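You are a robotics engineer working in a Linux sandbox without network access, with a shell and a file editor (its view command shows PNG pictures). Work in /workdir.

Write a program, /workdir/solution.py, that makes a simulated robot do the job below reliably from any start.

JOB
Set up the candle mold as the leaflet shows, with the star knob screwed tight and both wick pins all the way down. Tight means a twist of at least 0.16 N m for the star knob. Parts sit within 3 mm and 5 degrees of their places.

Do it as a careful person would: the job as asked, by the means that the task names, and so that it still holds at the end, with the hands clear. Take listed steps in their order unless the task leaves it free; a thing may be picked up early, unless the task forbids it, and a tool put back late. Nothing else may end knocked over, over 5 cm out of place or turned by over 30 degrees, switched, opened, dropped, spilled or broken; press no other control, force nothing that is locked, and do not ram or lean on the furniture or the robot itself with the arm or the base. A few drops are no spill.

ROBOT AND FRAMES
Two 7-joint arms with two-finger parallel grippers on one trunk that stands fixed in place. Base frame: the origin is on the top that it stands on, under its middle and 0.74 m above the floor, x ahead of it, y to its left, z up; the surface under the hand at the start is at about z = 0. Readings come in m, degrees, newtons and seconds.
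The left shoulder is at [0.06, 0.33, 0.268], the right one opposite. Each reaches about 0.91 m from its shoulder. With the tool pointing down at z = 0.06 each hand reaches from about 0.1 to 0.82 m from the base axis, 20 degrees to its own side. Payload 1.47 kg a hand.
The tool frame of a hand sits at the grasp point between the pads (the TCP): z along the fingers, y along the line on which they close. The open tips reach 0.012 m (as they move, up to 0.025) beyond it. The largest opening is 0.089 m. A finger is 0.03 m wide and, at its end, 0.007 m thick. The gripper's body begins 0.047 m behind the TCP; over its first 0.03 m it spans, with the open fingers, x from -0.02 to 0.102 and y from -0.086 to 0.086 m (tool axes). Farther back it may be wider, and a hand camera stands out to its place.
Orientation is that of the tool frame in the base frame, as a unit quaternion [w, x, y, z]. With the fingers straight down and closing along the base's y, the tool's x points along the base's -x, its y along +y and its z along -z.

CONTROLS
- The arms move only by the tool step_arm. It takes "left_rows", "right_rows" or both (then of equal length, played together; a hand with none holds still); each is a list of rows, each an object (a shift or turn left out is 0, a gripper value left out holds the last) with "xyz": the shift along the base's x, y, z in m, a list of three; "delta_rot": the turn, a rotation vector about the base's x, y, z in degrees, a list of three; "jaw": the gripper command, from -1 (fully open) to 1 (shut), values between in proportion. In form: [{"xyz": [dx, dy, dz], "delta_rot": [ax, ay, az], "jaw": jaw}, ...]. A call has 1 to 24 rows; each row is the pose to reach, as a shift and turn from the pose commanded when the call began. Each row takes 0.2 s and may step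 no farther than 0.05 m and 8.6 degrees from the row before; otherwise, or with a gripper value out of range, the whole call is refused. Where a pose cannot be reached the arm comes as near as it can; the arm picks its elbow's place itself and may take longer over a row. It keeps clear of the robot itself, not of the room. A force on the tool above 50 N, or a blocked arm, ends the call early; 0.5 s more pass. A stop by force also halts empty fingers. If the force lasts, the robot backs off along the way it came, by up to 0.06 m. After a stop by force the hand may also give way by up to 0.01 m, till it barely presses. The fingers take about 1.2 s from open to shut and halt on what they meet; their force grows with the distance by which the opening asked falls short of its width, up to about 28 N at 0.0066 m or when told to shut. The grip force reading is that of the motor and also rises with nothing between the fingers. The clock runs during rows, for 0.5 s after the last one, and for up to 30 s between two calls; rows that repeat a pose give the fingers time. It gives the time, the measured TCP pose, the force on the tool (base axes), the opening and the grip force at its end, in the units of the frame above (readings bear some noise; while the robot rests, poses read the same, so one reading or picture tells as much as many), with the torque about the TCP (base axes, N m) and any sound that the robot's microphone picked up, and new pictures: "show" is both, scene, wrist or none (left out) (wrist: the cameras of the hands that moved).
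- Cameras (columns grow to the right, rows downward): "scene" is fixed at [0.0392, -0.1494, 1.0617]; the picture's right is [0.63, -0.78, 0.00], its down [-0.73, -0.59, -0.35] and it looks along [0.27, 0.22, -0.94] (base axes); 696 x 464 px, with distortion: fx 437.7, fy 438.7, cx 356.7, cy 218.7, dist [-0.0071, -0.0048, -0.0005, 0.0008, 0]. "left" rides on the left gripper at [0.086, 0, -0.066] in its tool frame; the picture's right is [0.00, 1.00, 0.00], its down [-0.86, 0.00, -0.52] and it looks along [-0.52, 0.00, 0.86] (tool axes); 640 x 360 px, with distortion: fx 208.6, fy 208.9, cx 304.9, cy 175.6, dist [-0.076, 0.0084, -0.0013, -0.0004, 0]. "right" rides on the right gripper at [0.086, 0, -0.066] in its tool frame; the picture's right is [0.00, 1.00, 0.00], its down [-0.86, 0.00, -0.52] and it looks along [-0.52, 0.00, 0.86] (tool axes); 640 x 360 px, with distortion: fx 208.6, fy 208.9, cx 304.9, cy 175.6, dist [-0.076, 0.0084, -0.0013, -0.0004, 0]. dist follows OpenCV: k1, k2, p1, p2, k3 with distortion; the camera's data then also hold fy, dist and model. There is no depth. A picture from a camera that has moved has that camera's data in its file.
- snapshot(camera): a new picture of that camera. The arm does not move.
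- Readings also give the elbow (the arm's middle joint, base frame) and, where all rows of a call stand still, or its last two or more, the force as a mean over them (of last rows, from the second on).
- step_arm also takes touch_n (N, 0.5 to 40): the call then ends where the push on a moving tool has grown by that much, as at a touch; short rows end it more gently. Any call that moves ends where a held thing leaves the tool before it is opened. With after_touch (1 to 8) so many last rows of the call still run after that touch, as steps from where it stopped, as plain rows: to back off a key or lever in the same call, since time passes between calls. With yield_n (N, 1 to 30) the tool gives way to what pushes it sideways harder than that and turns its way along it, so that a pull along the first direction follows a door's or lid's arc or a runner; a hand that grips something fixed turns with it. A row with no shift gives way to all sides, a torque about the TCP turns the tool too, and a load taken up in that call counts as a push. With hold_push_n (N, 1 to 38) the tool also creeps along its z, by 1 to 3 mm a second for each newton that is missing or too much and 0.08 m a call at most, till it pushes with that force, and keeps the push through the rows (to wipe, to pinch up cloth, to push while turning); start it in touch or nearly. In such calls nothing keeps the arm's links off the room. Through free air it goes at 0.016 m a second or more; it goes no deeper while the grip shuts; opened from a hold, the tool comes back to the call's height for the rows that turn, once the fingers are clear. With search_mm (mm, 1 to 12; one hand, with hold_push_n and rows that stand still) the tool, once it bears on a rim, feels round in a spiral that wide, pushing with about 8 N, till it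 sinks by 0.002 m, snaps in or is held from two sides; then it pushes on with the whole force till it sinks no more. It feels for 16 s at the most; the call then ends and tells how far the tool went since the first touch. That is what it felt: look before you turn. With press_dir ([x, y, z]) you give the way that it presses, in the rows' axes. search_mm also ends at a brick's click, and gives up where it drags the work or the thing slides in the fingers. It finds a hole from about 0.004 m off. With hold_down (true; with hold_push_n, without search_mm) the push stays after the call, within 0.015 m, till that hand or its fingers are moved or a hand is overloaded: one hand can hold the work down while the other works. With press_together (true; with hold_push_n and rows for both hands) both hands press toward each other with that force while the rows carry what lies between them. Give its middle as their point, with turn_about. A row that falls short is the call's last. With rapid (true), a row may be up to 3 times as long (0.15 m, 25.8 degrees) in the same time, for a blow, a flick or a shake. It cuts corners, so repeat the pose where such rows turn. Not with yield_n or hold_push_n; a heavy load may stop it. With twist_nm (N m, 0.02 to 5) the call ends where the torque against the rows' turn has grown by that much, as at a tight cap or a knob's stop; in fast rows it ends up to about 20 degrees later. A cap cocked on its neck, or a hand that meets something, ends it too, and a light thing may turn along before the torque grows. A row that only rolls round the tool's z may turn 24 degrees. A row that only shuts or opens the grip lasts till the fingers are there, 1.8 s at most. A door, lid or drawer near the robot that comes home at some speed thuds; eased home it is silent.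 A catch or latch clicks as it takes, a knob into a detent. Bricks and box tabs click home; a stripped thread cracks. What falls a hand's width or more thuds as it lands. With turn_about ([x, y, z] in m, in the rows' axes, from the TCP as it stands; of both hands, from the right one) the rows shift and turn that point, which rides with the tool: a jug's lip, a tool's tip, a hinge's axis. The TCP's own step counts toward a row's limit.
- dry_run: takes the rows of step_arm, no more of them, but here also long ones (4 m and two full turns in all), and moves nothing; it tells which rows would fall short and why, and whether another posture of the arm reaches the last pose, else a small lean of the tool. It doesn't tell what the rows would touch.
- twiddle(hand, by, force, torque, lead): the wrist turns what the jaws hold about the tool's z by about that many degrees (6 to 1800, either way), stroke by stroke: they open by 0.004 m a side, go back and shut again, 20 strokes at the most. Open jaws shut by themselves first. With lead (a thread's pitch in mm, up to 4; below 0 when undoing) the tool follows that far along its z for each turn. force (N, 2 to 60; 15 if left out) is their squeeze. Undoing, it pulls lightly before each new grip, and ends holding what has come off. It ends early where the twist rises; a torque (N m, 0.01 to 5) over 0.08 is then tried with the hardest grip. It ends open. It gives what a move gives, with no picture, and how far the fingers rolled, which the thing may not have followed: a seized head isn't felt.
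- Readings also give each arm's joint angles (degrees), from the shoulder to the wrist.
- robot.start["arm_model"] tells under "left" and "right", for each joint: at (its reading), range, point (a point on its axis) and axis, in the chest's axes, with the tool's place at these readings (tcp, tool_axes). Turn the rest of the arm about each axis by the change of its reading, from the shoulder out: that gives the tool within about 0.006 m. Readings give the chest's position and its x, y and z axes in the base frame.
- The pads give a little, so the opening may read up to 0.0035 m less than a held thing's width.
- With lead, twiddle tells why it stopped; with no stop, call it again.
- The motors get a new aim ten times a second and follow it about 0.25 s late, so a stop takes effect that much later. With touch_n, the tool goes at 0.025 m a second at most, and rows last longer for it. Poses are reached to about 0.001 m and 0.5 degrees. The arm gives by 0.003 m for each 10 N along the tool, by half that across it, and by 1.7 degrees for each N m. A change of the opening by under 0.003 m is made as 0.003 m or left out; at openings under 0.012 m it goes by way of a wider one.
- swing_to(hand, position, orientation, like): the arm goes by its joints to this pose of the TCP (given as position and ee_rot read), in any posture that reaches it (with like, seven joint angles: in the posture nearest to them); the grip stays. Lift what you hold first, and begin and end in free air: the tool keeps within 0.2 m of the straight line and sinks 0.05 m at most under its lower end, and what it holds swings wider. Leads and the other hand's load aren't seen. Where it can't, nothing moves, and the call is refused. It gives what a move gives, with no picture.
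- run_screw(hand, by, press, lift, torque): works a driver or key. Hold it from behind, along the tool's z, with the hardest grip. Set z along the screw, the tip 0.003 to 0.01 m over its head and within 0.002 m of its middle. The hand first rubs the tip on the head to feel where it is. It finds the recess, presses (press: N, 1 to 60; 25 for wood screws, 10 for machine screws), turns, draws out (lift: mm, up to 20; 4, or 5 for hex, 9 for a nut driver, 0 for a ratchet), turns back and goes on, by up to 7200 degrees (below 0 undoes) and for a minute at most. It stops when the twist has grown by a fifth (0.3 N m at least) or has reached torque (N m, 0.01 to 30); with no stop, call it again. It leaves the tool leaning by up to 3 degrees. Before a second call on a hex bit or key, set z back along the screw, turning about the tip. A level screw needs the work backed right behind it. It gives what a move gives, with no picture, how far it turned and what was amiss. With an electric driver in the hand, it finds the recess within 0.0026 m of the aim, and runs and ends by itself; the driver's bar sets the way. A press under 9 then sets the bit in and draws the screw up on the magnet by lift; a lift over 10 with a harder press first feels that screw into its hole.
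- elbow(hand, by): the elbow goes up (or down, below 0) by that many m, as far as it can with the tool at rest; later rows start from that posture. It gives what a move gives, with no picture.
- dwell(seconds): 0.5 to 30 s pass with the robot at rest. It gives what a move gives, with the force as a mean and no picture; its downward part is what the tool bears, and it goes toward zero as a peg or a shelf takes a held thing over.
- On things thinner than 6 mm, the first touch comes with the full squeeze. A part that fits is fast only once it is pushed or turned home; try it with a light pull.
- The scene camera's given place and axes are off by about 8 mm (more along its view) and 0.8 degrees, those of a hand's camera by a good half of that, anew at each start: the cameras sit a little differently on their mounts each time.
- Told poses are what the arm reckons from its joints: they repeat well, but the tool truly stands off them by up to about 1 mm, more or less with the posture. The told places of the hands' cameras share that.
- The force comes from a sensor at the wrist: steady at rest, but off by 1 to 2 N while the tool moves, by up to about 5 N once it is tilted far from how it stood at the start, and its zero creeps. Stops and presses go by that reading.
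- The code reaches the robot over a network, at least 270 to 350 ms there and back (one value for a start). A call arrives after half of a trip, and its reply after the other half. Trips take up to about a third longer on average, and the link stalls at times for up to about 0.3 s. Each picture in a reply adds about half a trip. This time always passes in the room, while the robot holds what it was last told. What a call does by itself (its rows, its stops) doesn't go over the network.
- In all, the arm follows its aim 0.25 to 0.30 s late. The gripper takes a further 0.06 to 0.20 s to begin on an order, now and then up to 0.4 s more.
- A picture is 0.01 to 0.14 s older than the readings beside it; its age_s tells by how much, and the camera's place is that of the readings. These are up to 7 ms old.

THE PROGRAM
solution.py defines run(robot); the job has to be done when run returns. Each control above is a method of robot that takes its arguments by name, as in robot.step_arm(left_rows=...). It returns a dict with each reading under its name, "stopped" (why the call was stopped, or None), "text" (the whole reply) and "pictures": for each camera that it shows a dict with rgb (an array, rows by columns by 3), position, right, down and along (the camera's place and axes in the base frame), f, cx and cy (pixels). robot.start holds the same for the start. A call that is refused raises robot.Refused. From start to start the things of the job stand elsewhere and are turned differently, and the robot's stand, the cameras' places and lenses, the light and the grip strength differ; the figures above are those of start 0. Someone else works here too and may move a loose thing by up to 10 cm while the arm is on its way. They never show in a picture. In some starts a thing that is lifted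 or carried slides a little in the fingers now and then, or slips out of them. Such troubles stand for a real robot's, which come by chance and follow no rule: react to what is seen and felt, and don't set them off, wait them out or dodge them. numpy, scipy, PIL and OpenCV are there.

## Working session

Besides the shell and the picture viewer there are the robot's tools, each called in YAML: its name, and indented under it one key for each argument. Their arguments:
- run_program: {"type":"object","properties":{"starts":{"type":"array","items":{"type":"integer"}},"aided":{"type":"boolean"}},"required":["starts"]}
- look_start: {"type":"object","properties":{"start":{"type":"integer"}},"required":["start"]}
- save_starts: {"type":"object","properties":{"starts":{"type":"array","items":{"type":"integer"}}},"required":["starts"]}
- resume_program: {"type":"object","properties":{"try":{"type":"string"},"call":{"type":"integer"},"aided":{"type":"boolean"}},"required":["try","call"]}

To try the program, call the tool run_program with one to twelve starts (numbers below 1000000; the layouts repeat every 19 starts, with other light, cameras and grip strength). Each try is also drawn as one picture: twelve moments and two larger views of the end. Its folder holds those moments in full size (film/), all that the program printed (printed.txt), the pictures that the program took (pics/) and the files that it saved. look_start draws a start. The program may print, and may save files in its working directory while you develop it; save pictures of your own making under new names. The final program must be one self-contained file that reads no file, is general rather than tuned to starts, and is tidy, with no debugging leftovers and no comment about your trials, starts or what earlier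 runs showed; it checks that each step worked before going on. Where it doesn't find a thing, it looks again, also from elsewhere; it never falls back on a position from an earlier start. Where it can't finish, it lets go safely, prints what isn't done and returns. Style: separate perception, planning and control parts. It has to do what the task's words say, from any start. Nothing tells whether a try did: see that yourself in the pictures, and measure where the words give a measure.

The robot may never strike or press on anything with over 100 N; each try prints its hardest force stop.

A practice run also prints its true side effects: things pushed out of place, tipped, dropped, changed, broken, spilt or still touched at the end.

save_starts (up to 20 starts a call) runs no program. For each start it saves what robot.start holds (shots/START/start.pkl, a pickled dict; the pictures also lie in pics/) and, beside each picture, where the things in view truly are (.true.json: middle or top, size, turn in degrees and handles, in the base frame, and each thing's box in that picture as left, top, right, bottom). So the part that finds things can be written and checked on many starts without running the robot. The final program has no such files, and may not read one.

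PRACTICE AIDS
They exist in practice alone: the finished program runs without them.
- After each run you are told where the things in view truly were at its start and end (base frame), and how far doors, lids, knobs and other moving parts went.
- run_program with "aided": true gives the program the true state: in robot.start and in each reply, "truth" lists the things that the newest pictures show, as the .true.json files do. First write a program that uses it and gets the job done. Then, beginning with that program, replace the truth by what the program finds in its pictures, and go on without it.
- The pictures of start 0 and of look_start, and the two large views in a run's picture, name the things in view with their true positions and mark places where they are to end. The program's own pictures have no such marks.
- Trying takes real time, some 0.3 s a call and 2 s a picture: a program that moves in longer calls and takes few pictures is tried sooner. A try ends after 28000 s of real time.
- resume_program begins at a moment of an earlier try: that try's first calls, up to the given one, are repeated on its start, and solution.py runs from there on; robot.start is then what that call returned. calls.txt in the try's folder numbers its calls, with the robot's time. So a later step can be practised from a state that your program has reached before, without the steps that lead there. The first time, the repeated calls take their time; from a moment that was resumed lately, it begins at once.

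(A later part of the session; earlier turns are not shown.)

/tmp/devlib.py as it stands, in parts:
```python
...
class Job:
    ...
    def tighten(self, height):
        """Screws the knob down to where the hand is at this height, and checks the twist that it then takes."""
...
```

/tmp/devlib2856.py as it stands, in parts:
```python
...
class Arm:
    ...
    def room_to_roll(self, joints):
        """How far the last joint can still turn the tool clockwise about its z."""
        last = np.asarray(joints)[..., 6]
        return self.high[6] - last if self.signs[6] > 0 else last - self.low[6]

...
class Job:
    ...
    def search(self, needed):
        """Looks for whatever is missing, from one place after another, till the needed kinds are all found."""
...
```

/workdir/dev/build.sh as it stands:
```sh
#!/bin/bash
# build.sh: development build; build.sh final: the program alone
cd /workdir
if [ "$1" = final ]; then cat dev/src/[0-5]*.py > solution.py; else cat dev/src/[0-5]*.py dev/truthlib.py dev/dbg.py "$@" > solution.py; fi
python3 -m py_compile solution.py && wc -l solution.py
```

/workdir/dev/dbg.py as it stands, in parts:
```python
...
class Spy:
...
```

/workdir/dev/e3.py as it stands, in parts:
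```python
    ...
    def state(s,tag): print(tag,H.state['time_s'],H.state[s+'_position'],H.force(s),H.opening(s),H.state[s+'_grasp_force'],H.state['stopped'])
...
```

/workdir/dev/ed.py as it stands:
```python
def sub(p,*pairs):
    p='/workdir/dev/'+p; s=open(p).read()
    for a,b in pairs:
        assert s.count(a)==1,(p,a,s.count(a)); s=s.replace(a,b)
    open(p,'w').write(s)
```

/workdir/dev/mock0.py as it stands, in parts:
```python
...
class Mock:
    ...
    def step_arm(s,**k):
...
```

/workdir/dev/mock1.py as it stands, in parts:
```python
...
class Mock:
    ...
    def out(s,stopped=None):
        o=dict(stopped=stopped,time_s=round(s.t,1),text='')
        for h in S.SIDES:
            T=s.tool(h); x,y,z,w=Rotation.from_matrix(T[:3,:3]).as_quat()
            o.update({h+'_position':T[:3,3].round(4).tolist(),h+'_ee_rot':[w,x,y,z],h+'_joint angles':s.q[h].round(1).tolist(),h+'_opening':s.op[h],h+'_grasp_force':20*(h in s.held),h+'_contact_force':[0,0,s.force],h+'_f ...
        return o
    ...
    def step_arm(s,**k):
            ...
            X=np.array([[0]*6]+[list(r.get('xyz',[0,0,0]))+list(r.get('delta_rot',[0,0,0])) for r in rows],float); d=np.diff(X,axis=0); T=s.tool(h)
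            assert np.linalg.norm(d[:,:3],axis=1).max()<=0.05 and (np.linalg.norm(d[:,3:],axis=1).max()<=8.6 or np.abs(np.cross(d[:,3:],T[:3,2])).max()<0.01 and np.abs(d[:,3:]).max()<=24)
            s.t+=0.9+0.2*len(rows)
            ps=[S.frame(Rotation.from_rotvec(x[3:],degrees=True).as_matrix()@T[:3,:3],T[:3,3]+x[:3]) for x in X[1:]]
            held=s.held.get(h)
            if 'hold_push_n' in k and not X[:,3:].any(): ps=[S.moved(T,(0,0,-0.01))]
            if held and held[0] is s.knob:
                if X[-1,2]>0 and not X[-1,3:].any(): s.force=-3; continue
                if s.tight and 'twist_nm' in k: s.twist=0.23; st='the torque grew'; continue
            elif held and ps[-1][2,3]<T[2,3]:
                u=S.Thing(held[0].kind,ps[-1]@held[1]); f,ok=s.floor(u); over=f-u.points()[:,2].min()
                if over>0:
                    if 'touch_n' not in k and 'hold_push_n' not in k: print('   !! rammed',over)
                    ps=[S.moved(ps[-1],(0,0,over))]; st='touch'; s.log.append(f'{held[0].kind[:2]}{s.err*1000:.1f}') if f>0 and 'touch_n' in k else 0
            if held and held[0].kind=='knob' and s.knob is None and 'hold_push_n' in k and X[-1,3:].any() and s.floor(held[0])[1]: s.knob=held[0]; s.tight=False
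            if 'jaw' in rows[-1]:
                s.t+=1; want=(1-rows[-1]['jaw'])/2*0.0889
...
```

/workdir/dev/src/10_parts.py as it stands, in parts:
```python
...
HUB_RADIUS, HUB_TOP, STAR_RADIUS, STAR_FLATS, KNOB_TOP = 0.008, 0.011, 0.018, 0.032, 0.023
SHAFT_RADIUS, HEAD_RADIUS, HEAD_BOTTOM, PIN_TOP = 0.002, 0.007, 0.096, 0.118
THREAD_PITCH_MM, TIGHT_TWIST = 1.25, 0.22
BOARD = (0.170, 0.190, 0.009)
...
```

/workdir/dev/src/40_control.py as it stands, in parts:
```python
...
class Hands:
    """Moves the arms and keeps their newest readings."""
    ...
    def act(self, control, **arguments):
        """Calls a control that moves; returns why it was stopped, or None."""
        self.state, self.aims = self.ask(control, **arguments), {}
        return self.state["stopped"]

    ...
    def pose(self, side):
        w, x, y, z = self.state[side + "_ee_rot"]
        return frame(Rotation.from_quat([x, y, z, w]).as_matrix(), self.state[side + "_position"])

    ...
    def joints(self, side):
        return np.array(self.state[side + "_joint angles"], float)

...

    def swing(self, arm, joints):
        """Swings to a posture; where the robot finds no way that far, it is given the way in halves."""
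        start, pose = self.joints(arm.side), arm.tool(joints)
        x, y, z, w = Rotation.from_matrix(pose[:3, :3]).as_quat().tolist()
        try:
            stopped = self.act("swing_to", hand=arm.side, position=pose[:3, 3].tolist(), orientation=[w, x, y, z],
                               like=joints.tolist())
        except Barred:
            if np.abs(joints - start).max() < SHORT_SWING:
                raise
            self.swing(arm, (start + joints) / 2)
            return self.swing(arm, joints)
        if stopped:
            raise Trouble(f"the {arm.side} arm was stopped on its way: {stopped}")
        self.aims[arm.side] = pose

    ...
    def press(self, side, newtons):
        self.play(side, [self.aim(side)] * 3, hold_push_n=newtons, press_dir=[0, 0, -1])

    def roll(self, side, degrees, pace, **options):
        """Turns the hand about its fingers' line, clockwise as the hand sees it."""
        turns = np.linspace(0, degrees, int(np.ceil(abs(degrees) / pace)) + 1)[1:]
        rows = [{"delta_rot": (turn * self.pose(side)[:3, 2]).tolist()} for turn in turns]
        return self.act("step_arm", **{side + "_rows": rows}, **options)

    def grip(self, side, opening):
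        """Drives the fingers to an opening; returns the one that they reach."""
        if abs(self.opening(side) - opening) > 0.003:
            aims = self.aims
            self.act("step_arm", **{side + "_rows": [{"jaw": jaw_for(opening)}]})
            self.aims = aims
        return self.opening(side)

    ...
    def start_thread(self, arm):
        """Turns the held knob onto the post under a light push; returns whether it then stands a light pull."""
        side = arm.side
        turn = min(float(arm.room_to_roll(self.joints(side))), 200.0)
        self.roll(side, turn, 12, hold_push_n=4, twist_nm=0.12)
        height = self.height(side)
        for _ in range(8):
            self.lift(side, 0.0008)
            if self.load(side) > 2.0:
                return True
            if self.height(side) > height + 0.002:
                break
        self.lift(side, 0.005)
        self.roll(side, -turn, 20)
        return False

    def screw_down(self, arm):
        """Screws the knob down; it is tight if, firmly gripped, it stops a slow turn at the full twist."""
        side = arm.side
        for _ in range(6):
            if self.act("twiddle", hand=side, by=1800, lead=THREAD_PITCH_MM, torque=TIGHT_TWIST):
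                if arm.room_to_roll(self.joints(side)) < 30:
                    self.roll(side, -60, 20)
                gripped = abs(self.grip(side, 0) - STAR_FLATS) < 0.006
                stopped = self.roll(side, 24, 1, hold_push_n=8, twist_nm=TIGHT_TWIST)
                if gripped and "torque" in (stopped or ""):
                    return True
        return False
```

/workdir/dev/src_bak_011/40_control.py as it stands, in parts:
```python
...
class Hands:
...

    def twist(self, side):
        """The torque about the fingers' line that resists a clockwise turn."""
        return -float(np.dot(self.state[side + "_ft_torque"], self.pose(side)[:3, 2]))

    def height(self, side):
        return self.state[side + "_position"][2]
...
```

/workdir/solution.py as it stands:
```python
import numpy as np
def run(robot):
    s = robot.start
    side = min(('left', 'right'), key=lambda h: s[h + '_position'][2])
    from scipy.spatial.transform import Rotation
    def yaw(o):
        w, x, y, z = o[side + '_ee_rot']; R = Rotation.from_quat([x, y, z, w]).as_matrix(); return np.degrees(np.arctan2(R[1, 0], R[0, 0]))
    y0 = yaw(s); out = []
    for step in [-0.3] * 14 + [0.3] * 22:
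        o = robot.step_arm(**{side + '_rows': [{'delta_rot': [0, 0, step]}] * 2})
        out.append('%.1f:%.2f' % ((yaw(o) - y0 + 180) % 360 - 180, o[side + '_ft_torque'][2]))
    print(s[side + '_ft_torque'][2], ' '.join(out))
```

```bash
cd /workdir; ls runs | tr '\n' ' '; echo; ls dev | tr '\n' ' '; echo; grep -l 'twist_nm' runs/00*/solution.py runs/01*/solution.py | tr '\n' ' '; echo; for d in runs/00[1-9]_*; do echo "== $d $(wc -l < $d/solution.py)"; grep -i 'twid\|torque\|twist' $d/printed.txt | cut -c1-260 | head -12; done
```

```text
002_start13 004_start0 005_start1 006_start20 006_start9 007_start10 007_start5 007_start7 008_start7 009_start19 009_start21 009_start22 009_start23 009_start27 009_start29 009_start32 009_start35 009_start37 010_start5 010_start7 011_start1 011_start11 011_start14 011_start2 011_start3 011_start7 012_start19 012_start21 012_start22 012_start23 012_start24 012_start26 012_start27 012_start29 012_start32 012_start34 012_start35 012_start37 013_start23 014_start23 015_start23 016_start23 017_start39 017_start40 017_start41 017_start42 017_start43 017_start44 017_start45 017_start46 017_start47 017_start48 017_start49 017_start51 019_start48 020_start6 021_start52 021_start53 021_start54 021_start55 021_start56 021_start57 021_start58 021_start59 021_start60 021_start61 021_start62 021_start63 022_start60 023_start60 024_start64 024_start65 024_start66 024_start67 024_start68 024_start70 024_start71 024_start72 024_start73 024_start74 024_start75 024_start76 025_start100 025_start101 025_start102 025_start103 025_start104 025_start105 025_start106 025_start108 025_start109 025_start110 025_start111 025_start112 026_start105 027_start77 027_start78 027_start79 027_start80 027_start81 027_start82 027_start83 027_start84 027_start86 027_start87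 027_start89 028_start120 028_start121 028_start90 028_start91 028_start92 028_start93 028_start94 028_start95 028_start96 028_start98 028_start99 029_start77 030_start78 031_start86 
b1.py b2.py b3.py b4.py b5.py b6.py b7.py build.sh c1.py c2.py data.py dbg.py e1.py e2.py e3.py e4.py e5.py e6.py ed.py h1.py h2.py kin0.py m2.py m3.py m4.py m5.py mock0.py mock1.py p1.py p10.py p11.py p12.py p13.py p14.py p2.py p3.py p4.py p5.py p6.py p7.py p8.py p9.py plan1.py q1.py q2.py q3.py q4.py q5.py q6.py q7.py q8.py r1.py r2.py r3.py r4.py r5.py replay.py s1.py s10.py s11.py s12.py s13.py s14.py s2.py s3.py s4.py s5.py s6.py s7.py s8.py s9.py sheet.py src src_bak_011 src_bak_012 src_bak_016 src_bak_017 src_bak_021 src_bak_024 t1.py t2.py t3.py t4.py t5.py t6.py t7.py t8.py t9.py truthlib.py vlib.py x_model.py x_prepare.py x_resume.py x_swing.py xlib.py y1.py y10.py y2.py y3.py y4.py y5.py y6.py y7.py y8.py y9.py 
runs/011_start1/solution.py runs/011_start11/solution.py runs/011_start14/solution.py runs/011_start2/solution.py runs/011_start3/solution.py runs/011_start7/solution.py runs/012_start19/solution.py runs/012_start21/solution.py runs/012_start22/solution.py runs/012_start23/solution.py runs/012_start24/solution.py runs/012_start26/solution.py runs/012_start27/solution.py runs/012_start29/solution.py runs/012_start32/solution.py runs/012_start34/solution.py runs/012_start35/solution.py runs/012_start37/solution.py runs/013_start23/solution.py runs/014_start23/solution.py runs/015_start23/solution.py runs/016_start23/solution.py runs/017_start39/solution.py runs/017_start40/solution.py runs/017_start41/solution.py runs/017_start42/solution.py runs/017_start43/solution.py runs/017_start44/solution.py runs/017_start45/solution.py runs/017_start46/solution.py runs/017_start47/solution.py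 runs/017_start48/solution.py runs/017_start49/solution.py runs/017_start51/solution.py runs/019_start48/solution.py 
== runs/002_start13 
== runs/004_start0 57
left_ft_torque: [-0.02, 0.04, 0.0]
right_ft_torque: [0.0, 0.01, 0.0]
dict_keys(['stopped', 'text', 'time_s', 'left_position', 'left_ee_rot', 'left_contact_force', 'left_ft_torque', 'left_opening', 'left_grasp_force', 'left_joint angles', 'left_elbow', 'right_position', 'right_ee_rot', 'right_contact_force', 'right_ft_torque', '
== runs/005_start1 117
== runs/006_start20 681
== runs/006_start9 681
== runs/007_start10 757
== runs/007_start5 757
== runs/007_start7 757
== runs/008_start7 779
== runs/009_start19 783
== runs/009_start21 783
== runs/009_start22 783
== runs/009_start23 783
== runs/009_start27 783
== runs/009_start29 783
== runs/009_start32 783
== runs/009_start35 783
== runs/009_start37 783bash: runs/002_start13/solution.py: No such file or directory
grep: runs/002_start13/printed.txt: No such file or directory
```

```bash
cd /workdir/runs; ls 002_start13 005_start1 008_start7 010_start5 013_start23 020_start6 022_start60| tr '\n' ' '; echo; grep -n -i -A6 'twid' 008_start7/printed.txt 008_start7/log.txt 010_start*/log.txt 011_start1/log.txt 2>/dev/null | cut -c1-240 | head -70; cat 029_start77/printed.txt | cut -c1-300
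```

```text
002_start13: pics  005_start1: calls.txt film.png log.pkl printed.txt solution.py  008_start7: calls.txt dry.pkl film.png printed.txt solution.py  010_start5: calls.txt film.png printed.txt solution.py view001.pkl view002.pkl view003.pkl view004.pkl view005.pkl view006.pkl view007.pkl view008.pkl view009.pkl view010.pkl view011.pkl view012.pkl view013.pkl view014.pkl view015.pkl view016.pkl view017.pkl view018.pkl view019.pkl view020.pkl view021.pkl view022.pkl view023.pkl view024.pkl view025.pkl view026.pkl view027.pkl view028.pkl view029.pkl view030.pkl view031.pkl view032.pkl view033.pkl view034.pkl view035.pkl view036.pkl view037.pkl view038.pkl view039.pkl view040.pkl view041.pkl view042.pkl view043.pkl view044.pkl view045.pkl view046.pkl view047.pkl view048.pkl view049.pkl view050.pkl view051.pkl view052.pkl view053.pkl view054.pkl view055.pkl view056.pkl view057.pkl view058.pkl view059.pkl view060.pkl view061.pkl view062.pkl view063.pkl view064.pkl view065.pkl view066.pkl view067.pkl view068.pkl view069.pkl view070.pkl view071.pkl view072.pkl view073.pkl view074.pkl view075.pkl view076.pkl view077.pkl view078.pkl view079.pkl view080.pkl view081.pkl view082.pkl view083.pkl  013_start23: calls.txt film.png log.txt printed.txt solution.py  020_start6: pics  022_start60: calls.txt film.png log.txt printed.txt solution.py view001.pkl view002.pkl view003.pkl view004.pkl view005.pkl view006.pkl view007.pkl view008.pkl view009.pkl view010.pkl view011.pkl view012.pkl view013.pkl view014.pkl view015.pkl view016.pkl view017.pkl view018.pkl view019.pkl view020.pkl view021.pkl view022.pkl view023.pkl view024.pkl view025.pkl view026.pkl view027.pkl view028.pkl view029.pkl view030.pkl view031.pkl view032.pkl view033.pkl view034.pkl view035.pkl view036.pkl view037.pkl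 view038.pkl view039.pkl view040.pkl 
011_start1/log.txt:299:   c169 t385 twidd l  {'by': 1800, 'lead': 1.25, 'torque': 0.22} -> [510.2, 47.4, 157.1] F[0.1, -0.1, 0.3] Tz-0.02 op47.9 
011_start1/log.txt:300:   c170 t450 twidd l  {'by': 1800, 'lead': 1.25, 'torque': 0.22} -> [510.1, 45.8, 152.9] F[0.0, 0.0, 0.2] Tz-0.03 op47.9 
011_start1/log.txt:301:   c171 t487 twidd l  {'by': 1800, 'lead': 1.25, 'torque': 0.22} -> [509.0, 46.6, 152.3] F[0.0, 0.2, 0.2] Tz-0.02 op47.9 the twist at the wrist rose to the torque asked for
011_start1/log.txt-302-   c172 t489 step_ l 1x jaw=1.0  -> [509.0, 46.6, 152.4] F[1.2, -0.3, 0.2] Tz0.08 op32.0 
011_start1/log.txt-303-   c173 t490 step_ l 24x delta_rot=[0.32, 0.1, -24.0] {'hold_push_n': 8, 'twist_nm': 0.22} -> [509.0, 46.6, 152.3] F[1.5, -1.2, 0.2] Tz-0.02 op32.0 stopped in row 3 (left hand): the torque grew by the amount asked; th
011_start1/log.txt-304-   c174 t492 step_ l 1x jaw=-0.12  -> [509.0, 46.6, 152.3] F[0.2, 0.0, 0.1] Tz-0.02 op50.0 
011_start1/log.txt-305-   c175 t493 step_ l 1x jaw=1.0  -> [509.0, 46.6, 152.4] F[-1.8, 1.2, 1.7] Tz-0.04 op32.0 
011_start1/log.txt-306-   c176 t495 step_ l 24x delta_rot=[0.35, 0.16, -24.0] {'hold_push_n': 8, 'twist_nm': 0.22} -> [509.0, 46.6, 152.4] F[0.5, -0.6, 0.1] Tz-0.03 op32.0 stopped in row 3 (left hand): the torque grew by the amount asked; t
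011_start1/log.txt-307-   c177 t496 step_ l 1x jaw=-0.12  -> [509.0, 46.6, 152.3] F[0.0, 0.0, 0.3] Tz-0.03 op50.0 
-0.04 -0.3:-0.08 -0.3:0.06 -0.7:0.21 -0.9:0.15 -1.1:0.21 -1.3:0.24 -1.5:0.23 -1.8:0.16 -2.1:0.18 -2.7:0.32 -2.8:0.17 -3.1:0.17 -3.3:0.27 -3.9:0.31 -3.9:0.05 -3.6:-0.13 -3.5:-0.09 -3.3:-0.10 -3.1:-0.14 -2.7:-0.12 -2.5:-0.18 -2.2:-0.18 -2.1:-0.18 -1.7:-0.18 -1.3:-0.22 -1.1:-0.17 -0.8:-0.20 -0.5:-0.21 
```

```bash
cat > /workdir/solution.py <<'E'
import numpy as np, re
from scipy.spatial.transform import Rotation
def run(robot):
    s = robot.start
    side = min(('left', 'right'), key=lambda h: s[h + '_position'][2])
    def R(o):
        w, x, y, z = o[side + '_ee_rot']; return Rotation.from_quat([x, y, z, w]).as_matrix()
    def yaw(o): return np.degrees(np.arctan2(R(o)[1, 0], R(o)[0, 0]))
    y0 = yaw(s)
    def Y(o): return (yaw(o) - y0 + 180) % 360 - 180
    def T(o): return o[side + '_ft_torque'][2]
    def step(rows, **k): return robot.step_arm(**{side + '_rows': rows}, **k)
    print('joints', s[side + '_joint angles'])
    print('open', [T(robot.dwell(seconds=0.5)) for _ in range(5)])
    o = step([{'jaw': 1}])
    print('shut', T(o), [T(robot.dwell(seconds=0.5)) for _ in range(8)])
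    o = robot.dwell(seconds=2); print(o['text'][:900])
    for thr in (0.10, 0.14, 0.18, 0.22, 0.22, 0.26, 0.30, 0.35, 0.40):
        step([{'jaw': 0.05}]); o = step([{'jaw': 1}]); a, t0 = Y(o), T(o)
        o = step([{'delta_rot': [0, 0, -k]} for k in range(1, 25)], hold_push_n=12, press_dir=[0, 0, -1], twist_nm=thr)
        r = re.search(r'row (\d+)', o['stopped'] or '')
        print(f'thr {thr} from {a:.1f} (T {t0}) to {Y(o):.1f} (T {T(o)}) row {r and r.group(1)} F {o[side + "_contact_force"]} op {o[side + "_opening"]} {o.get("heard") or ""}', [T(robot.dwell(seconds=0.5)) for _ in range(4)])
    step([{'jaw': -0.1}])
E
```

```text
(no output)
```

resume_program:
  try: "027_start86"
  call: 170

```text
start 86: the program ran to its end; ended at 637 s after 79 calls; force stops 0; side effects: none; picture: runs/032_start86/film.png
truly, at the start (base frame, m): mold base middle [0.26, 0.125, 0.062], turned -113.0 degrees; mold seal middle [0.205, 0.283, 0.018], turned -90.0 degrees; mold tube middle [0.265, 0.37, 0.052], turned -90.0 degrees; wick pin middle [0.273, 0.281, 0.07], turned -90.0 degrees; mold seal middle [0.363, -0.201, 0.016], turned 103.0 degrees; mold tube middle [0.246, -0.267, 0.024], turned -179.0 degrees; wick pin middle [0.271, -0.081, 0.07], turned -90.0 degrees; mold yoke middle [0.332, 0.325, 0.018], turned -90.0 degrees; star knob middle [0.169, -0.191, 0.021], turned 149.0 degrees; candle mold leaflet middle [0.518, 0.163, 0.133], turned -89.0 degrees; star knob board middle [0.26, -0.125, 0.025], turned -90.0 degrees; yoke board middle [0.26, 0.325, 0.025], turned -90.0 degrees
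truly, at the end (base frame, m): mold base middle [0.261, 0.123, 0.062], turned -115.0 degrees; mold seal middle [0.242, 0.082, 0.019], turned -158.0 degrees; mold tube middle [0.28, 0.164, 0.062], turned -97.0 degrees; wick pin middle [0.273, 0.281, 0.07], turned -90.0 degrees; mold seal middle [0.28, 0.164, 0.019], turned 26.0 degrees; mold tube middle [0.242, 0.082, 0.062], turned -161.0 degrees; wick pin middle [0.271, -0.081, 0.07], turned -90.0 degrees; mold yoke middle [0.261, 0.124, 0.108], turned -115.0 degrees; star knob middle [0.261, 0.123, 0.128], turned 47.0 degrees; yoke board middle [0.26, 0.325, 0.025], turned -90.0 degrees; candle mold leaflet middle [0.518, 0.163, 0.133], turned -89.0 degrees; star knob board middle [0.26, -0.125, 0.025], turned -90.0 degrees
joints [43.7, 10.7, 23.7, 117.9, -6.0, 52.3, 75.2]
open [-0.02, -0.02, -0.02, -0.02, -0.01]
shut 0.09 [-0.13, -0.11, -0.12, -0.1, 0.02, -0.05, -0.05, 0.05]
time_s: 538.9
left_position: [0.2007, 0.5998, 0.3997]
left_ee_rot: [0.002, 0.866, 0.499, 0.001]
left_contact_force: [0.4, -0.1, -0.3]
left_mean force: [0.24, -0.12, -0.32]
left_ft_torque: [0.04, 0.05, -0.01]
left_opening: 0.0668
left_grasp_force: 0.2
left_joint angles: [-47.7, -32.1, -9.8, 117.4, -5.0, 94.3, 3.5]
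left_elbow: [-0.0221, 0.2531, 0.5439]
right_position: [0.2607, 0.1242, 0.1523]
right_ee_rot: [0.0, 0.999, -0.039, 0.005]
right_contact_force: [2.4, 0.7, 0.2]
right_mean force: [1.39, -1.83, 0.9]
right_ft_torque: [-0.32, 0.11, 0.05]
right_opening: 0.0318
right_grasp_force: 28.3
right_joint angles: [43.7, 10.7, 23.7, 118.0, -6.1, 52.1, 75.2]
right_elbow: [0.1193, -0.2451, 0.547]
chest position: [-0.0, 0.0, 0.2682]
chest axes: [[1.0, 0.0, 0.0], [0.0, 1.0, 0.0], [0.0, 0.0, 1.0]]
thr 0.1 from -0.0 (T 0.04) to -0.6 (T -0.04) row 2 F [0.9, 2.4, 0.1] op 0.0318  [-0.07, -0.09, -0.09, -0.11]
thr 0.14 from -0.1 (T -0.11) to -0.6 (T -0.09) row 2 F [-0.5, -2.8, 1.8] op 0.0318  [-0.08, -0.09, 0.05, -0.04]
thr 0.18 from -0.5 (T -0.09) to -0.8 (T -0.11) row 3 F [-0.2, -2.1, 2.7] op 0.0318  [-0.02, -0.05, 0.05, 0.01]
thr 0.22 from -0.7 (T 0.04) to -1.0 (T -0.13) row 3 F [-0.4, -1.9, 1.1] op 0.0318  [-0.1, -0.07, -0.04, 0.01]
thr 0.22 from -0.7 (T -0.07) to -2.4 (T -0.07) row 3 F [-1.1, -3.9, 3.0] op 0.0318  [0.07, -0.08, -0.03, 0.06]
thr 0.26 from -2.4 (T 0.06) to -3.0 (T -0.05) row 3 F [-1.0, -1.8, 1.2] op 0.0318  [-0.12, 0.04, -0.09, -0.11]
thr 0.3 from -2.8 (T 0.06) to -6.9 (T -0.14) row 6 F [0.2, 1.0, -0.3] op 0.0318  [-0.09, -0.06, 0.03, -0.09]
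thr 0.35 from -6.4 (T 0.03) to -7.5 (T -0.18) row 3 F [1.4, 2.7, -0.5] op 0.0318  [-0.03, 0.06, -0.13, 0.02]
thr 0.4 from -7.0 (T -0.01) to -8.4 (T -0.03) row 3 F [2.0, 3.1, -0.5] op 0.0318  [0.02, 0.01, 0.02, -0.05]
```

```bash
cat > /workdir/solution.py <<'E'
import numpy as np, re, pickle
from scipy.spatial.transform import Rotation
def run(robot):
    s = robot.start
    side = min(('left', 'right'), key=lambda h: s[h + '_position'][2])
    def R(o):
        w, x, y, z = o[side + '_ee_rot']; return Rotation.from_quat([x, y, z, w]).as_matrix()
    def yaw(o): return np.degrees(np.arctan2(R(o)[1, 0], R(o)[0, 0]))
    y0 = yaw(s)
    def Y(o): return (yaw(o) - y0 + 180) % 360 - 180
    def T(o): return o[side + '_ft_torque'][2]
    def step(rows, **k): return robot.step_arm(**{side + '_rows': rows}, **k)
    print('joints', s[side + '_joint angles'])
    step([{'jaw': 1}])
    step([{}] * 5, hold_push_n=15, press_dir=[0, 0, -1])
    log = []
    for d in [2.0] * 40 + [-2.0] * 65:
        o = step([{'delta_rot': [0, 0, d / 2]}, {'delta_rot': [0, 0, d]}])
        log.append((d, Y(o), T(o), o[side + '_contact_force'][2], o[side + '_opening']))
        if o['stopped'] or o.get('heard'): print(Y(o), o['stopped'], o.get('heard'))
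    pickle.dump(log, open('curve.pkl', 'wb'))
    print(' '.join('%.0f:%.2f' % (l[1], l[2]) for l in log)); print([l[3:] for l in log[::10]])
    step([{'jaw': -0.1}])
E
```

```text
(no output)
```

resume_program:
  try: "027_start86"
  call: 170

```text
start 86: the program ran to its end; ended at 665 s after 108 calls; force stops 0; side effects: none; picture: runs/033_start86/film.png
truly, at the start (base frame, m): mold base middle [0.26, 0.125, 0.062], turned -113.0 degrees; mold seal middle [0.205, 0.283, 0.018], turned -90.0 degrees; mold tube middle [0.265, 0.37, 0.052], turned -90.0 degrees; wick pin middle [0.273, 0.281, 0.07], turned -90.0 degrees; mold seal middle [0.363, -0.201, 0.016], turned 103.0 degrees; mold tube middle [0.246, -0.267, 0.024], turned -179.0 degrees; wick pin middle [0.271, -0.081, 0.07], turned -90.0 degrees; mold yoke middle [0.332, 0.325, 0.018], turned -90.0 degrees; star knob middle [0.169, -0.191, 0.021], turned 149.0 degrees; candle mold leaflet middle [0.518, 0.163, 0.133], turned -89.0 degrees; star knob board middle [0.26, -0.125, 0.025], turned -90.0 degrees; yoke board middle [0.26, 0.325, 0.025], turned -90.0 degrees
truly, at the end (base frame, m): mold base middle [0.26, 0.125, 0.062], turned -114.0 degrees; mold seal middle [0.242, 0.084, 0.019], turned -157.0 degrees; mold tube middle [0.278, 0.167, 0.062], turned -96.0 degrees; wick pin middle [0.273, 0.281, 0.07], turned -90.0 degrees; mold seal middle [0.279, 0.167, 0.019], turned 27.0 degrees; mold tube middle [0.242, 0.084, 0.062], turned -160.0 degrees; mold yoke middle [0.26, 0.126, 0.108], turned -114.0 degrees; star knob middle [0.26, 0.125, 0.128], turned 14.0 degrees; yoke board middle [0.26, 0.325, 0.025], turned -90.0 degrees; candle mold leaflet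 middle [0.518, 0.163, 0.133], turned -89.0 degrees; star knob board middle [0.26, -0.125, 0.025], turned -90.0 degrees
joints [43.7, 10.7, 23.7, 117.9, -6.0, 52.3, 75.2]
2:-0.29 3:-0.28 6:-0.23 8:-0.23 10:-0.19 12:-0.14 14:-0.17 16:-0.13 18:-0.13 20:-0.11 22:-0.09 24:-0.09 26:-0.08 28:-0.09 30:-0.07 32:-0.07 34:-0.07 36:-0.06 38:-0.06 40:-0.06 42:-0.07 44:-0.06 46:-0.05 48:-0.06 50:-0.06 52:-0.06 54:-0.04 56:-0.05 58:-0.05 60:-0.05 62:-0.05 64:-0.05 66:-0.05 68:-0.05 70:-0.05 72:-0.04 74:-0.05 76:-0.05 78:-0.06 80:-0.05 78:0.01 76:-0.02 74:0.00 72:-0.01 70:-0.01 68:0.01 66:0.00 64:0.01 62:0.00 60:0.00 58:0.01 56:0.01 54:0.00 52:0.01 50:0.00 48:0.01 46:-0.03 44:0.02 42:0.02 40:0.01 38:0.02 36:0.03 34:0.02 32:0.04 30:0.04 28:0.03 26:0.07 24:0.07 23:0.08 21:0.10 18:0.09 17:0.10 14:0.14 12:0.17 10:0.13 8:0.17 6:0.14 4:0.17 3:0.24 1:0.24 -1:0.32 -3:0.28 -5:0.31 -7:0.38 -9:0.33 -11:0.41 -13:0.35 -15:0.39 -17:0.46 -19:0.48 -21:0.42 -23:0.52 -25:0.61 -27:0.64 -29:0.66 -30:0.69 -33:0.66 -34:0.74 -36:0.70 -38:0.67 -40:0.83 -42:0.74 -44:0.86 -46:0.78 -48:0.72
[(15.7, 0.0318), (13.7, 0.0318), (13.5, 0.0318), (13.8, 0.0318), (13.8, 0.0318), (13.8, 0.0318), (12.6, 0.0318), (11.7, 0.0318), (13.5, 0.0318), (8.4, 0.0325), (10.9, 0.0329)]
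```

```bash
cd /workdir/dev; cp -r src src_bak_028; head -30 x_resume.py; python3 - <<'E'
from ed import sub
sub('src/40_control.py',
('''    def screw_down(self, arm):
        """Screws the knob down; it is tight if, firmly gripped, it stops a slow turn at the full twist."""
        side = arm.side
        for _ in range(6):
            if self.act("twiddle", hand=side, by=1800, lead=THREAD_PITCH_MM, torque=TIGHT_TWIST):
                if arm.room_to_roll(self.joints(side)) < 30:
                    self.roll(side, -60, 20)
                gripped = abs(self.grip(side, 0) - STAR_FLATS) < 0.006
                stopped = self.roll(side, 24, 1, hold_push_n=8, twist_nm=TIGHT_TWIST)
                if gripped and "torque" in (stopped or ""):
                    return True
        return False
''','''    def tighten(self, arm):
        """Grips the knob and turns it in small steps, under a push that keeps the base from turning along.

        The torque scatters while the fingers hold the knob, so it is read at rest. Returns whether two of the
        last three readings show the full twist.
        """
        side = arm.side
        if arm.room_to_roll(self.joints(side)) < 50:
            self.roll(side, -60, 20)
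        zero, twists, tight = self.twist(side), [], False
        if abs(self.grip(side, 0) - STAR_FLATS) < 0.006:
            self.press(side, 13)
            while not tight and len(twists) < 20 and not self.roll(side, 2.5, 1.25):
                twists.append(self.twist(side) - zero)
                tight = sum(twist > TIGHT_TWIST for twist in twists[-3:]) >= 2
            self.press(side, 1)
        return tight

    def screw_down(self, arm):
        """Runs the knob down its thread till it is snug and then tightens it; returns whether it is tight."""
        for _ in range(8):
            snug = self.act("twiddle", hand=arm.side, by=1800, lead=THREAD_PITCH_MM, torque=SNUG_TWIST)
            if snug and self.tighten(arm):
                return True
        return False
'''),
('''    def swing(self, arm, joints):''','''    def twist(self, side):
        """The torque with which the hand turns something about the fingers' line, clockwise as it sees it."""
        return -np.dot(self.state[side + "_ft_torque"], self.pose(side)[:3, 2])

    def swing(self, arm, joints):'''),
('''self.roll(side, turn, 12, hold_push_n=4, twist_nm=0.12)''','''self.roll(side, turn, 12, hold_push_n=4, twist_nm=SNUG_TWIST)'''))
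sub('src/10_parts.py',('THREAD_PITCH_MM, TIGHT_TWIST = 1.25, 0.22','THREAD_PITCH_MM, SNUG_TWIST, TIGHT_TWIST = 1.25, 0.12, 0.26'))
sub('mock1.py',("if s.tight and 'twist_nm' in k: s.twist=0.23; st='the torque grew'; continue","if s.tight: s.twist=0.3*bool(X[-1,3:].any()); continue"))
E
cat > x_tight.py <<'E'


def run(robot):
    spy = Spy(robot); hands = Hands(spy)
    side = min(SIDES, key=hands.height)
    start = dict(robot.start)
    arm = Arm(side, start)
    print('tight', hands.screw_down(arm))
    hands.grip(side, 0.05); zero = hands.twist(side)
    hands.grip(side, 0); hands.press(side, 15); out = []
    for k in range(12):
        hands.roll(side, -2, 1); out.append(round(float(zero - hands.twist(side)), 2))
    print('undoing', out)
    hands.press(side, 1); hands.grip(side, 0.05)
E
./build.sh dev/x_tight.py
```

```text
def prepare(job, spy):
    job.scene.last_fitted = [Thing(k, seat_of(k, e)) for k, e in STEPS[:7]]
    job.knob_tight = True
2313 solution.py
```

resume_program:
  try: "027_start86"
  call: 169

```text
start 86: the program ran to its end; ended at 551 s after 25 calls; force stops 0; side effects: none; picture: runs/034_start86/film.png
truly, at the start (base frame, m): mold base middle [0.26, 0.125, 0.062], turned -113.0 degrees; mold seal middle [0.205, 0.283, 0.018], turned -90.0 degrees; mold tube middle [0.265, 0.37, 0.052], turned -90.0 degrees; wick pin middle [0.273, 0.281, 0.07], turned -90.0 degrees; mold seal middle [0.363, -0.201, 0.016], turned 103.0 degrees; mold tube middle [0.246, -0.267, 0.024], turned -179.0 degrees; wick pin middle [0.271, -0.081, 0.07], turned -90.0 degrees; mold yoke middle [0.332, 0.325, 0.018], turned -90.0 degrees; star knob middle [0.169, -0.191, 0.021], turned 149.0 degrees; candle mold leaflet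 middle [0.518, 0.163, 0.133], turned -89.0 degrees; star knob board middle [0.26, -0.125, 0.025], turned -90.0 degrees; yoke board middle [0.26, 0.325, 0.025], turned -90.0 degrees
truly, at the end (base frame, m): mold base middle [0.26, 0.125, 0.062], turned -113.0 degrees; mold seal middle [0.242, 0.084, 0.019], turned -157.0 degrees; mold tube middle [0.277, 0.167, 0.062], turned -95.0 degrees; wick pin middle [0.273, 0.281, 0.07], turned -90.0 degrees; mold seal middle [0.278, 0.167, 0.019], turned 28.0 degrees; mold tube middle [0.242, 0.084, 0.062], turned -159.0 degrees; wick pin middle [0.271, -0.081, 0.07], turned -90.0 degrees; mold yoke middle [0.259, 0.126, 0.108], turned -114.0 degrees; star knob middle [0.26, 0.125, 0.128], turned 81.0 degrees; yoke board middle [0.26, 0.325, 0.025], turned -90.0 degrees; candle mold leaflet middle [0.518, 0.163, 0.133], turned -89.0 degrees; star knob board middle [0.26, -0.125, 0.025], turned -90.0 degrees
tight True
undoing [0.22, 0.21, 0.22, 0.17, 0.16, 0.17, 0.12, 0.13, 0.09, 0.12, 0.1, 0.09]
```

resume_program:
  try: "027_start78"
  call: 176

```text
start 78: the program ran to its end; ended at 493 s after 26 calls; force stops 0; side effects: none; picture: runs/035_start78/film.png
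truly, at the start (base frame, m): mold base middle [0.493, -0.043, 0.062], turned 7.0 degrees; mold seal middle [0.317, -0.095, 0.018], turned 0.0 degrees; mold tube middle [0.23, -0.035, 0.052], turned 0.0 degrees; wick pin middle [0.319, -0.027, 0.07], turned 0.0 degrees; mold seal middle [0.7, 0.029, 0.018], turned 94.0 degrees; mold tube middle [0.778, -0.114, 0.052], turned -131.0 degrees; wick pin middle [0.681, -0.025, 0.07], turned -5.0 degrees; mold yoke middle [0.275, 0.032, 0.018], turned 0.0 degrees; star knob middle [0.764, 0.008, 0.021], turned 58.0 degrees; candle mold leaflet middle [0.544, 0.224, 0.133], turned -11.0 degrees; star knob board middle [0.724, -0.04, 0.025], turned -5.0 degrees; yoke board middle [0.275, -0.04, 0.025], turned 0.0 degrees
truly, at the end (base frame, m): mold base middle [0.494, -0.043, 0.062], turned 7.0 degrees; mold seal middle [0.449, -0.049, 0.019], turned 66.0 degrees; mold tube middle [0.45, -0.049, 0.062], turned 4.0 degrees; wick pin middle [0.319, -0.027, 0.07], turned 0.0 degrees; mold seal middle [0.538, -0.038, 0.019], turned 24.0 degrees; mold tube middle [0.538, -0.038, 0.062], turned -116.0 degrees; wick pin middle [0.681, -0.025, 0.07], turned -5.0 degrees; mold yoke middle [0.494, -0.043, 0.108], turned 7.0 degrees; star knob middle [0.494, -0.043, 0.128], turned 10.0 degrees; yoke board middle [0.275, -0.04, 0.025], turned 0.0 degrees; star knob board middle [0.724, -0.04, 0.025], turned -5.0 degrees; candle mold leaflet middle [0.544, 0.224, 0.133], turned -11.0 degrees
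tight True
undoing [0.21, 0.22, 0.19, 0.2, 0.11, 0.15, 0.13, 0.11, 0.11, 0.12, 0.1, 0.08]
```

resume_program:
  try: "028_start94"
  call: 203

```text
start 94: the program ran to its end; ended at 637 s after 27 calls; force stops 0; side effects: none; picture: runs/036_start94/film.png
truly, at the start (base frame, m): mold base middle [0.256, 0.129, 0.062], turned -80.0 degrees; mold seal middle [0.205, 0.283, 0.018], turned -90.0 degrees; mold tube middle [0.265, 0.37, 0.052], turned -90.0 degrees; wick pin middle [0.273, 0.281, 0.07], turned -90.0 degrees; mold seal middle [0.161, -0.202, 0.018], turned -91.0 degrees; mold tube middle [0.285, -0.209, 0.052], turned 106.0 degrees; wick pin middle [0.267, -0.098, 0.07], turned -92.0 degrees; mold yoke middle [0.332, 0.325, 0.018], turned -90.0 degrees; star knob middle [0.377, -0.106, 0.016], turned 104.0 degrees; candle mold leaflet middle [0.532, 0.073, 0.133], turned -85.0 degrees; yoke board middle [0.26, 0.325, 0.025], turned -90.0 degrees; star knob board middle [0.255, -0.142, 0.025], turned -92.0 degrees
truly, at the end (base frame, m): mold base middle [0.261, 0.13, 0.062], turned -84.0 degrees; mold seal middle [0.257, 0.174, 0.019], turned 41.0 degrees; mold tube middle [0.257, 0.174, 0.062], turned -80.0 degrees; wick pin middle [0.273, 0.281, 0.07], turned -90.0 degrees; mold seal middle [0.266, 0.085, 0.019], turned 131.0 degrees; mold tube middle [0.266, 0.085, 0.062], turned 81.0 degrees; wick pin middle [0.267, -0.098, 0.07], turned -92.0 degrees; mold yoke middle [0.261, 0.13, 0.108], turned -85.0 degrees; star knob middle [0.261, 0.13, 0.128], turned -107.0 degrees; yoke board middle [0.26, 0.325, 0.025], turned -90.0 degrees; candle mold leaflet middle [0.532, 0.073, 0.133], turned -85.0 degrees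; star knob board middle [0.255, -0.142, 0.025], turned -92.0 degrees
tight True
undoing [0.27, 0.25, 0.15, 0.2, 0.14, 0.11, 0.05, 0.08, -0.02, 0.09, 0.12, 0.1]
```

```bash
cd /workdir/runs; for d in 034_* 035_* 036_*; do echo == $d; cut -c1-200 $d/log.txt | sed 's/delta_rot//' | head -16; done
```

```text
== 034_start86
   c1 t516 twidd r  {'by': 1800, 'lead': 1.25, 'torque': 0.12} -> [260.0, 125.1, 153.4] F[0.0, -0.1, 0.0] Tz-0.01 op47.9/0 the twist at the wrist rose to the torque asked for
   c2 t518 step_ r 1x jaw=1.0  -> [259.9, 125.1, 153.5] F[0.4, 1.1, 0.0] Tz0.05 op31.8/28 
   c3 t519 step_ r 3x xyz=[0.0, 0.0, 0.0] {'hold_push_n': 13} -> [259.9, 125.2, 153.4] F[-3.5, -8.4, 16.0] Tz0.02 op31.8/28 
   c4 t521 step_ r 2x =[0.02, -0.01, -2.5]  -> [260.0, 125.2, 153.4] F[-2.8, -8.4, 15.6] Tz0.18 op31.8/28 
   c5 t522 step_ r 2x =[0.02, -0.01, -2.5]  -> [260.0, 125.3, 153.4] F[-2.6, -8.1, 15.4] Tz0.22 op31.8/28 
   c6 t523 step_ r 2x =[0.02, -0.02, -2.5]  -> [260.1, 125.3, 153.4] F[-2.7, -8.5, 15.6] Tz0.26 op31.8/28 
   c7 t525 step_ r 2x =[0.02, -0.02, -2.5]  -> [260.1, 125.3, 153.3] F[-2.8, -8.2, 15.6] Tz0.29 op31.8/27 
   c8 t526 step_ r 3x xyz=[0.0, 0.0, 0.0] {'hold_push_n': 1} -> [260.1, 125.2, 153.3] F[0.0, -1.0, 0.5] Tz0.19 op31.8/28 
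   c9 t528 step_ r 1x jaw=-0.12  -> [260.2, 125.0, 154.3] F[0.3, 0.1, -0.2] Tz-0.02 op50.0/0 
   c10 t530 step_ r 1x jaw=1.0  -> [260.2, 124.9, 154.3] F[0.8, 2.2, -0.1] Tz0.04 op31.8/28 
   c11 t531 step_ r 3x xyz=[0.0, 0.0, 0.0] {'hold_push_n': 15} -> [260.2, 124.9, 154.2] F[-3.2, -7.9, 14.6] Tz-0.06 op31.8/28 
   c12 t532 step_ r 2x =[-0.01, 0.0, 2.0]  -> [260.2, 125.0, 154.2] F[-3.8, -9.5, 16.4] Tz-0.24 op31.8/28 
   c13 t534 step_ r 2x =[-0.01, 0.0, 2.0]  -> [260.1, 125.0, 154.1] F[-3.3, -8.6, 15.3] Tz-0.23 op31.8/27 
   c14 t535 step_ r 2x =[-0.02, 0.0, 2.0]  -> [260.1, 125.0, 154.1] F[-3.7, -8.7, 15.7] Tz-0.24 op31.8/28 
   c15 t537 step_ r 2x =[-0.01, 0.0, 2.0]  -> [260.1, 125.0, 154.1] F[-3.6, -8.5, 15.6] Tz-0.19 op31.8/28 
   c16 t538 step_ r 2x =[-0.02, 0.0, 2.0]  -> [260.1, 125.0, 154.2] F[-3.6, -9.8, 16.5] Tz-0.18 op31.8/27 
== 035_start78
   c1 t459 twidd l  {'by': 1800, 'lead': 1.25, 'torque': 0.12} -> [493.3, -43.4, 155.7] F[0.0, 0.0, -0.4] Tz-0.02 op47.9/0 the twist at the wrist rose to the torque asked for
   c2 t461 step_ l 1x jaw=1.0  -> [493.3, -43.4, 155.8] F[0.3, -0.2, -0.5] Tz-0.03 op32.0/28 
   c3 t462 step_ l 3x xyz=[0.0, 0.0, 0.0] {'hold_push_n': 13} -> [493.4, -43.4, 155.8] F[-6.1, 5.7, 13.9] Tz-0.03 op32.0/28 
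   c4 t464 step_ l 2x =[0.04, 0.04, -2.5]  -> [493.4, -43.5, 155.8] F[-6.0, 6.2, 15.2] Tz0.19 op32.0/28 
   c5 t465 step_ l 2x =[0.04, 0.04, -2.5]  -> [493.4, -43.4, 155.7] F[-6.8, 5.9, 15.9] Tz0.16 op32.0/28 
   c6 t466 step_ l 2x =[0.04, 0.04, -2.5]  -> [493.4, -43.4, 155.7] F[-6.6, 5.4, 14.6] Tz0.22 op32.0/28 
   c7 t467 step_ l 2x =[0.03, 0.03, -2.5]  -> [493.4, -43.3, 155.7] F[-5.8, 5.6, 15.2] Tz0.25 op32.0/28 
   c8 t468 step_ l 2x =[0.03, 0.03, -2.5]  -> [493.5, -43.5, 155.7] F[-6.4, 5.8, 15.0] Tz0.29 op32.0/28 
   c9 t470 step_ l 3x xyz=[0.0, 0.0, 0.0] {'hold_push_n': 1} -> [493.5, -43.4, 155.7] F[-0.7, 0.8, 1.9] Tz-0.01 op32.0/28 
   c10 t471 step_ l 1x jaw=-0.12  -> [493.5, -43.4, 155.6] F[0.2, 0.2, 0.0] Tz-0.01 op50.0/0 
   c11 t473 step_ l 1x jaw=1.0  -> [493.5, -43.4, 155.7] F[0.2, 0.1, 0.2] Tz0.01 op32.0/28 
   c12 t474 step_ l 3x xyz=[0.0, 0.0, 0.0] {'hold_push_n': 15} -> [493.5, -43.5, 155.7] F[-6.6, 7.0, 16.6] Tz0.0 op32.0/28 
   c13 t476 step_ l 2x =[-0.02, -0.03, 2.0]  -> [493.5, -43.6, 155.6] F[-5.0, 5.5, 15.3] Tz-0.22 op32.0/28 
   c14 t477 step_ l 2x =[-0.03, -0.03, 2.0]  -> [493.4, -43.7, 155.6] F[-5.1, 4.9, 15.3] Tz-0.23 op32.0/27 
   c15 t478 step_ l 2x =[-0.03, -0.03, 2.0]  -> [493.4, -43.8, 155.6] F[-5.2, 4.9, 16.0] Tz-0.19 op32.0/28 
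   c16 t480 step_ l 2x =[-0.03, -0.04, 2.0]  -> [493.4, -43.8, 155.6] F[-6.8, 6.3, 16.5] Tz-0.2 op32.0/28 
== 036_start94
   c1 t602 twidd l  {'by': 1800, 'lead': 1.25, 'torque': 0.12} -> [261.4, 130.0, 153.3] F[0.0, 0.4, 0.0] Tz0.01 op47.9/0 the twist at the wrist rose to the torque asked for
   c2 t603 step_ l 1x jaw=1.0  -> [261.4, 130.0, 153.3] F[-0.2, 0.9, 0.5] Tz0.01 op31.9/28 
   c3 t605 step_ l 3x xyz=[0.0, 0.0, 0.0] {'hold_push_n': 13} -> [261.4, 129.8, 153.2] F[-6.0, 5.2, 15.5] Tz-0.02 op31.9/28 
   c4 t606 step_ l 2x =[0.0, -0.01, -2.5]  -> [261.4, 129.8, 153.1] F[-4.5, 6.0, 14.5] Tz0.18 op31.9/28 
   c5 t608 step_ l 2x =[0.0, -0.02, -2.5]  -> [261.5, 129.8, 152.9] F[-4.4, 4.8, 14.5] Tz0.1 op31.9/27 
   c6 t609 step_ l 2x =[0.0, -0.01, -2.5]  -> [261.5, 129.7, 152.8] F[-5.6, 5.8, 13.7] Tz0.17 op31.9/28 
   c7 t610 step_ l 2x =[-0.0, -0.01, -2.5]  -> [261.4, 129.6, 152.6] F[-4.9, 5.2, 13.3] Tz0.27 op31.9/28 
   c8 t611 step_ l 2x =[-0.0, -0.01, -2.5]  -> [261.3, 129.6, 152.5] F[-3.9, 3.4, 11.5] Tz0.01 op31.9/28 
   c9 t613 step_ l 2x =[-0.0, -0.02, -2.5]  -> [261.3, 129.5, 152.4] F[-5.4, 6.1, 13.6] Tz0.28 op31.9/28 
   c10 t614 step_ l 3x xyz=[0.0, 0.0, 0.0] {'hold_push_n': 1} -> [261.2, 129.6, 152.3] F[0.4, -2.6, -0.1] Tz-0.05 op31.9/28 
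   c11 t616 step_ l 1x jaw=-0.12  -> [261.2, 129.7, 152.2] F[0.4, -0.1, -0.2] Tz0.0 op50.1/0 
   c12 t617 step_ l 1x jaw=1.0  -> [261.3, 129.7, 152.2] F[1.0, -0.4, 0.0] Tz0.1 op31.9/28 
   c13 t619 step_ l 3x xyz=[0.0, 0.0, 0.0] {'hold_push_n': 15} -> [261.3, 129.6, 152.1] F[-5.5, 5.7, 14.9] Tz0.03 op31.9/28 
   c14 t620 step_ l 2x =[0.01, 0.02, 2.0]  -> [261.4, 129.6, 152.1] F[-4.9, 5.8, 14.7] Tz-0.27 op31.9/28 
   c15 t621 step_ l 2x =[-0.0, 0.02, 2.0]  -> [261.4, 129.6, 152.1] F[-4.5, 4.5, 14.0] Tz-0.25 op31.9/28 
   c16 t622 step_ l 2x =[0.0, 0.02, 2.0]  -> [261.5, 129.6, 152.0] F[-5.4, 6.4, 14.7] Tz-0.15 op31.9/28 
```

```bash
cd /workdir/dev; export OMP_NUM_THREADS=1; python3 - <<'E'
from ed import sub
sub('src/10_parts.py',('1.25, 0.12, 0.26','1.25, 0.12, 0.28'))
E
timeout 500 python3 mock1.py 3; ./build.sh
```

```text
== 3
At the pin: the left hand did not arrive: it fell short.
The mold is set up.
   se:r0(2) se:l0(2) tu:l0(0) tu:r-45(6) yo:r0(2) kn:l0(1) pi:l0(1) pi:r0(1) pi:r0(1) | se0.5 se0.5 tu0.2 tu0.2 yo0.1 kn0.2 pi0.7 pi0.6 | seated 7 sim 471 pics 59 cpu 38
2299 solution.py
```

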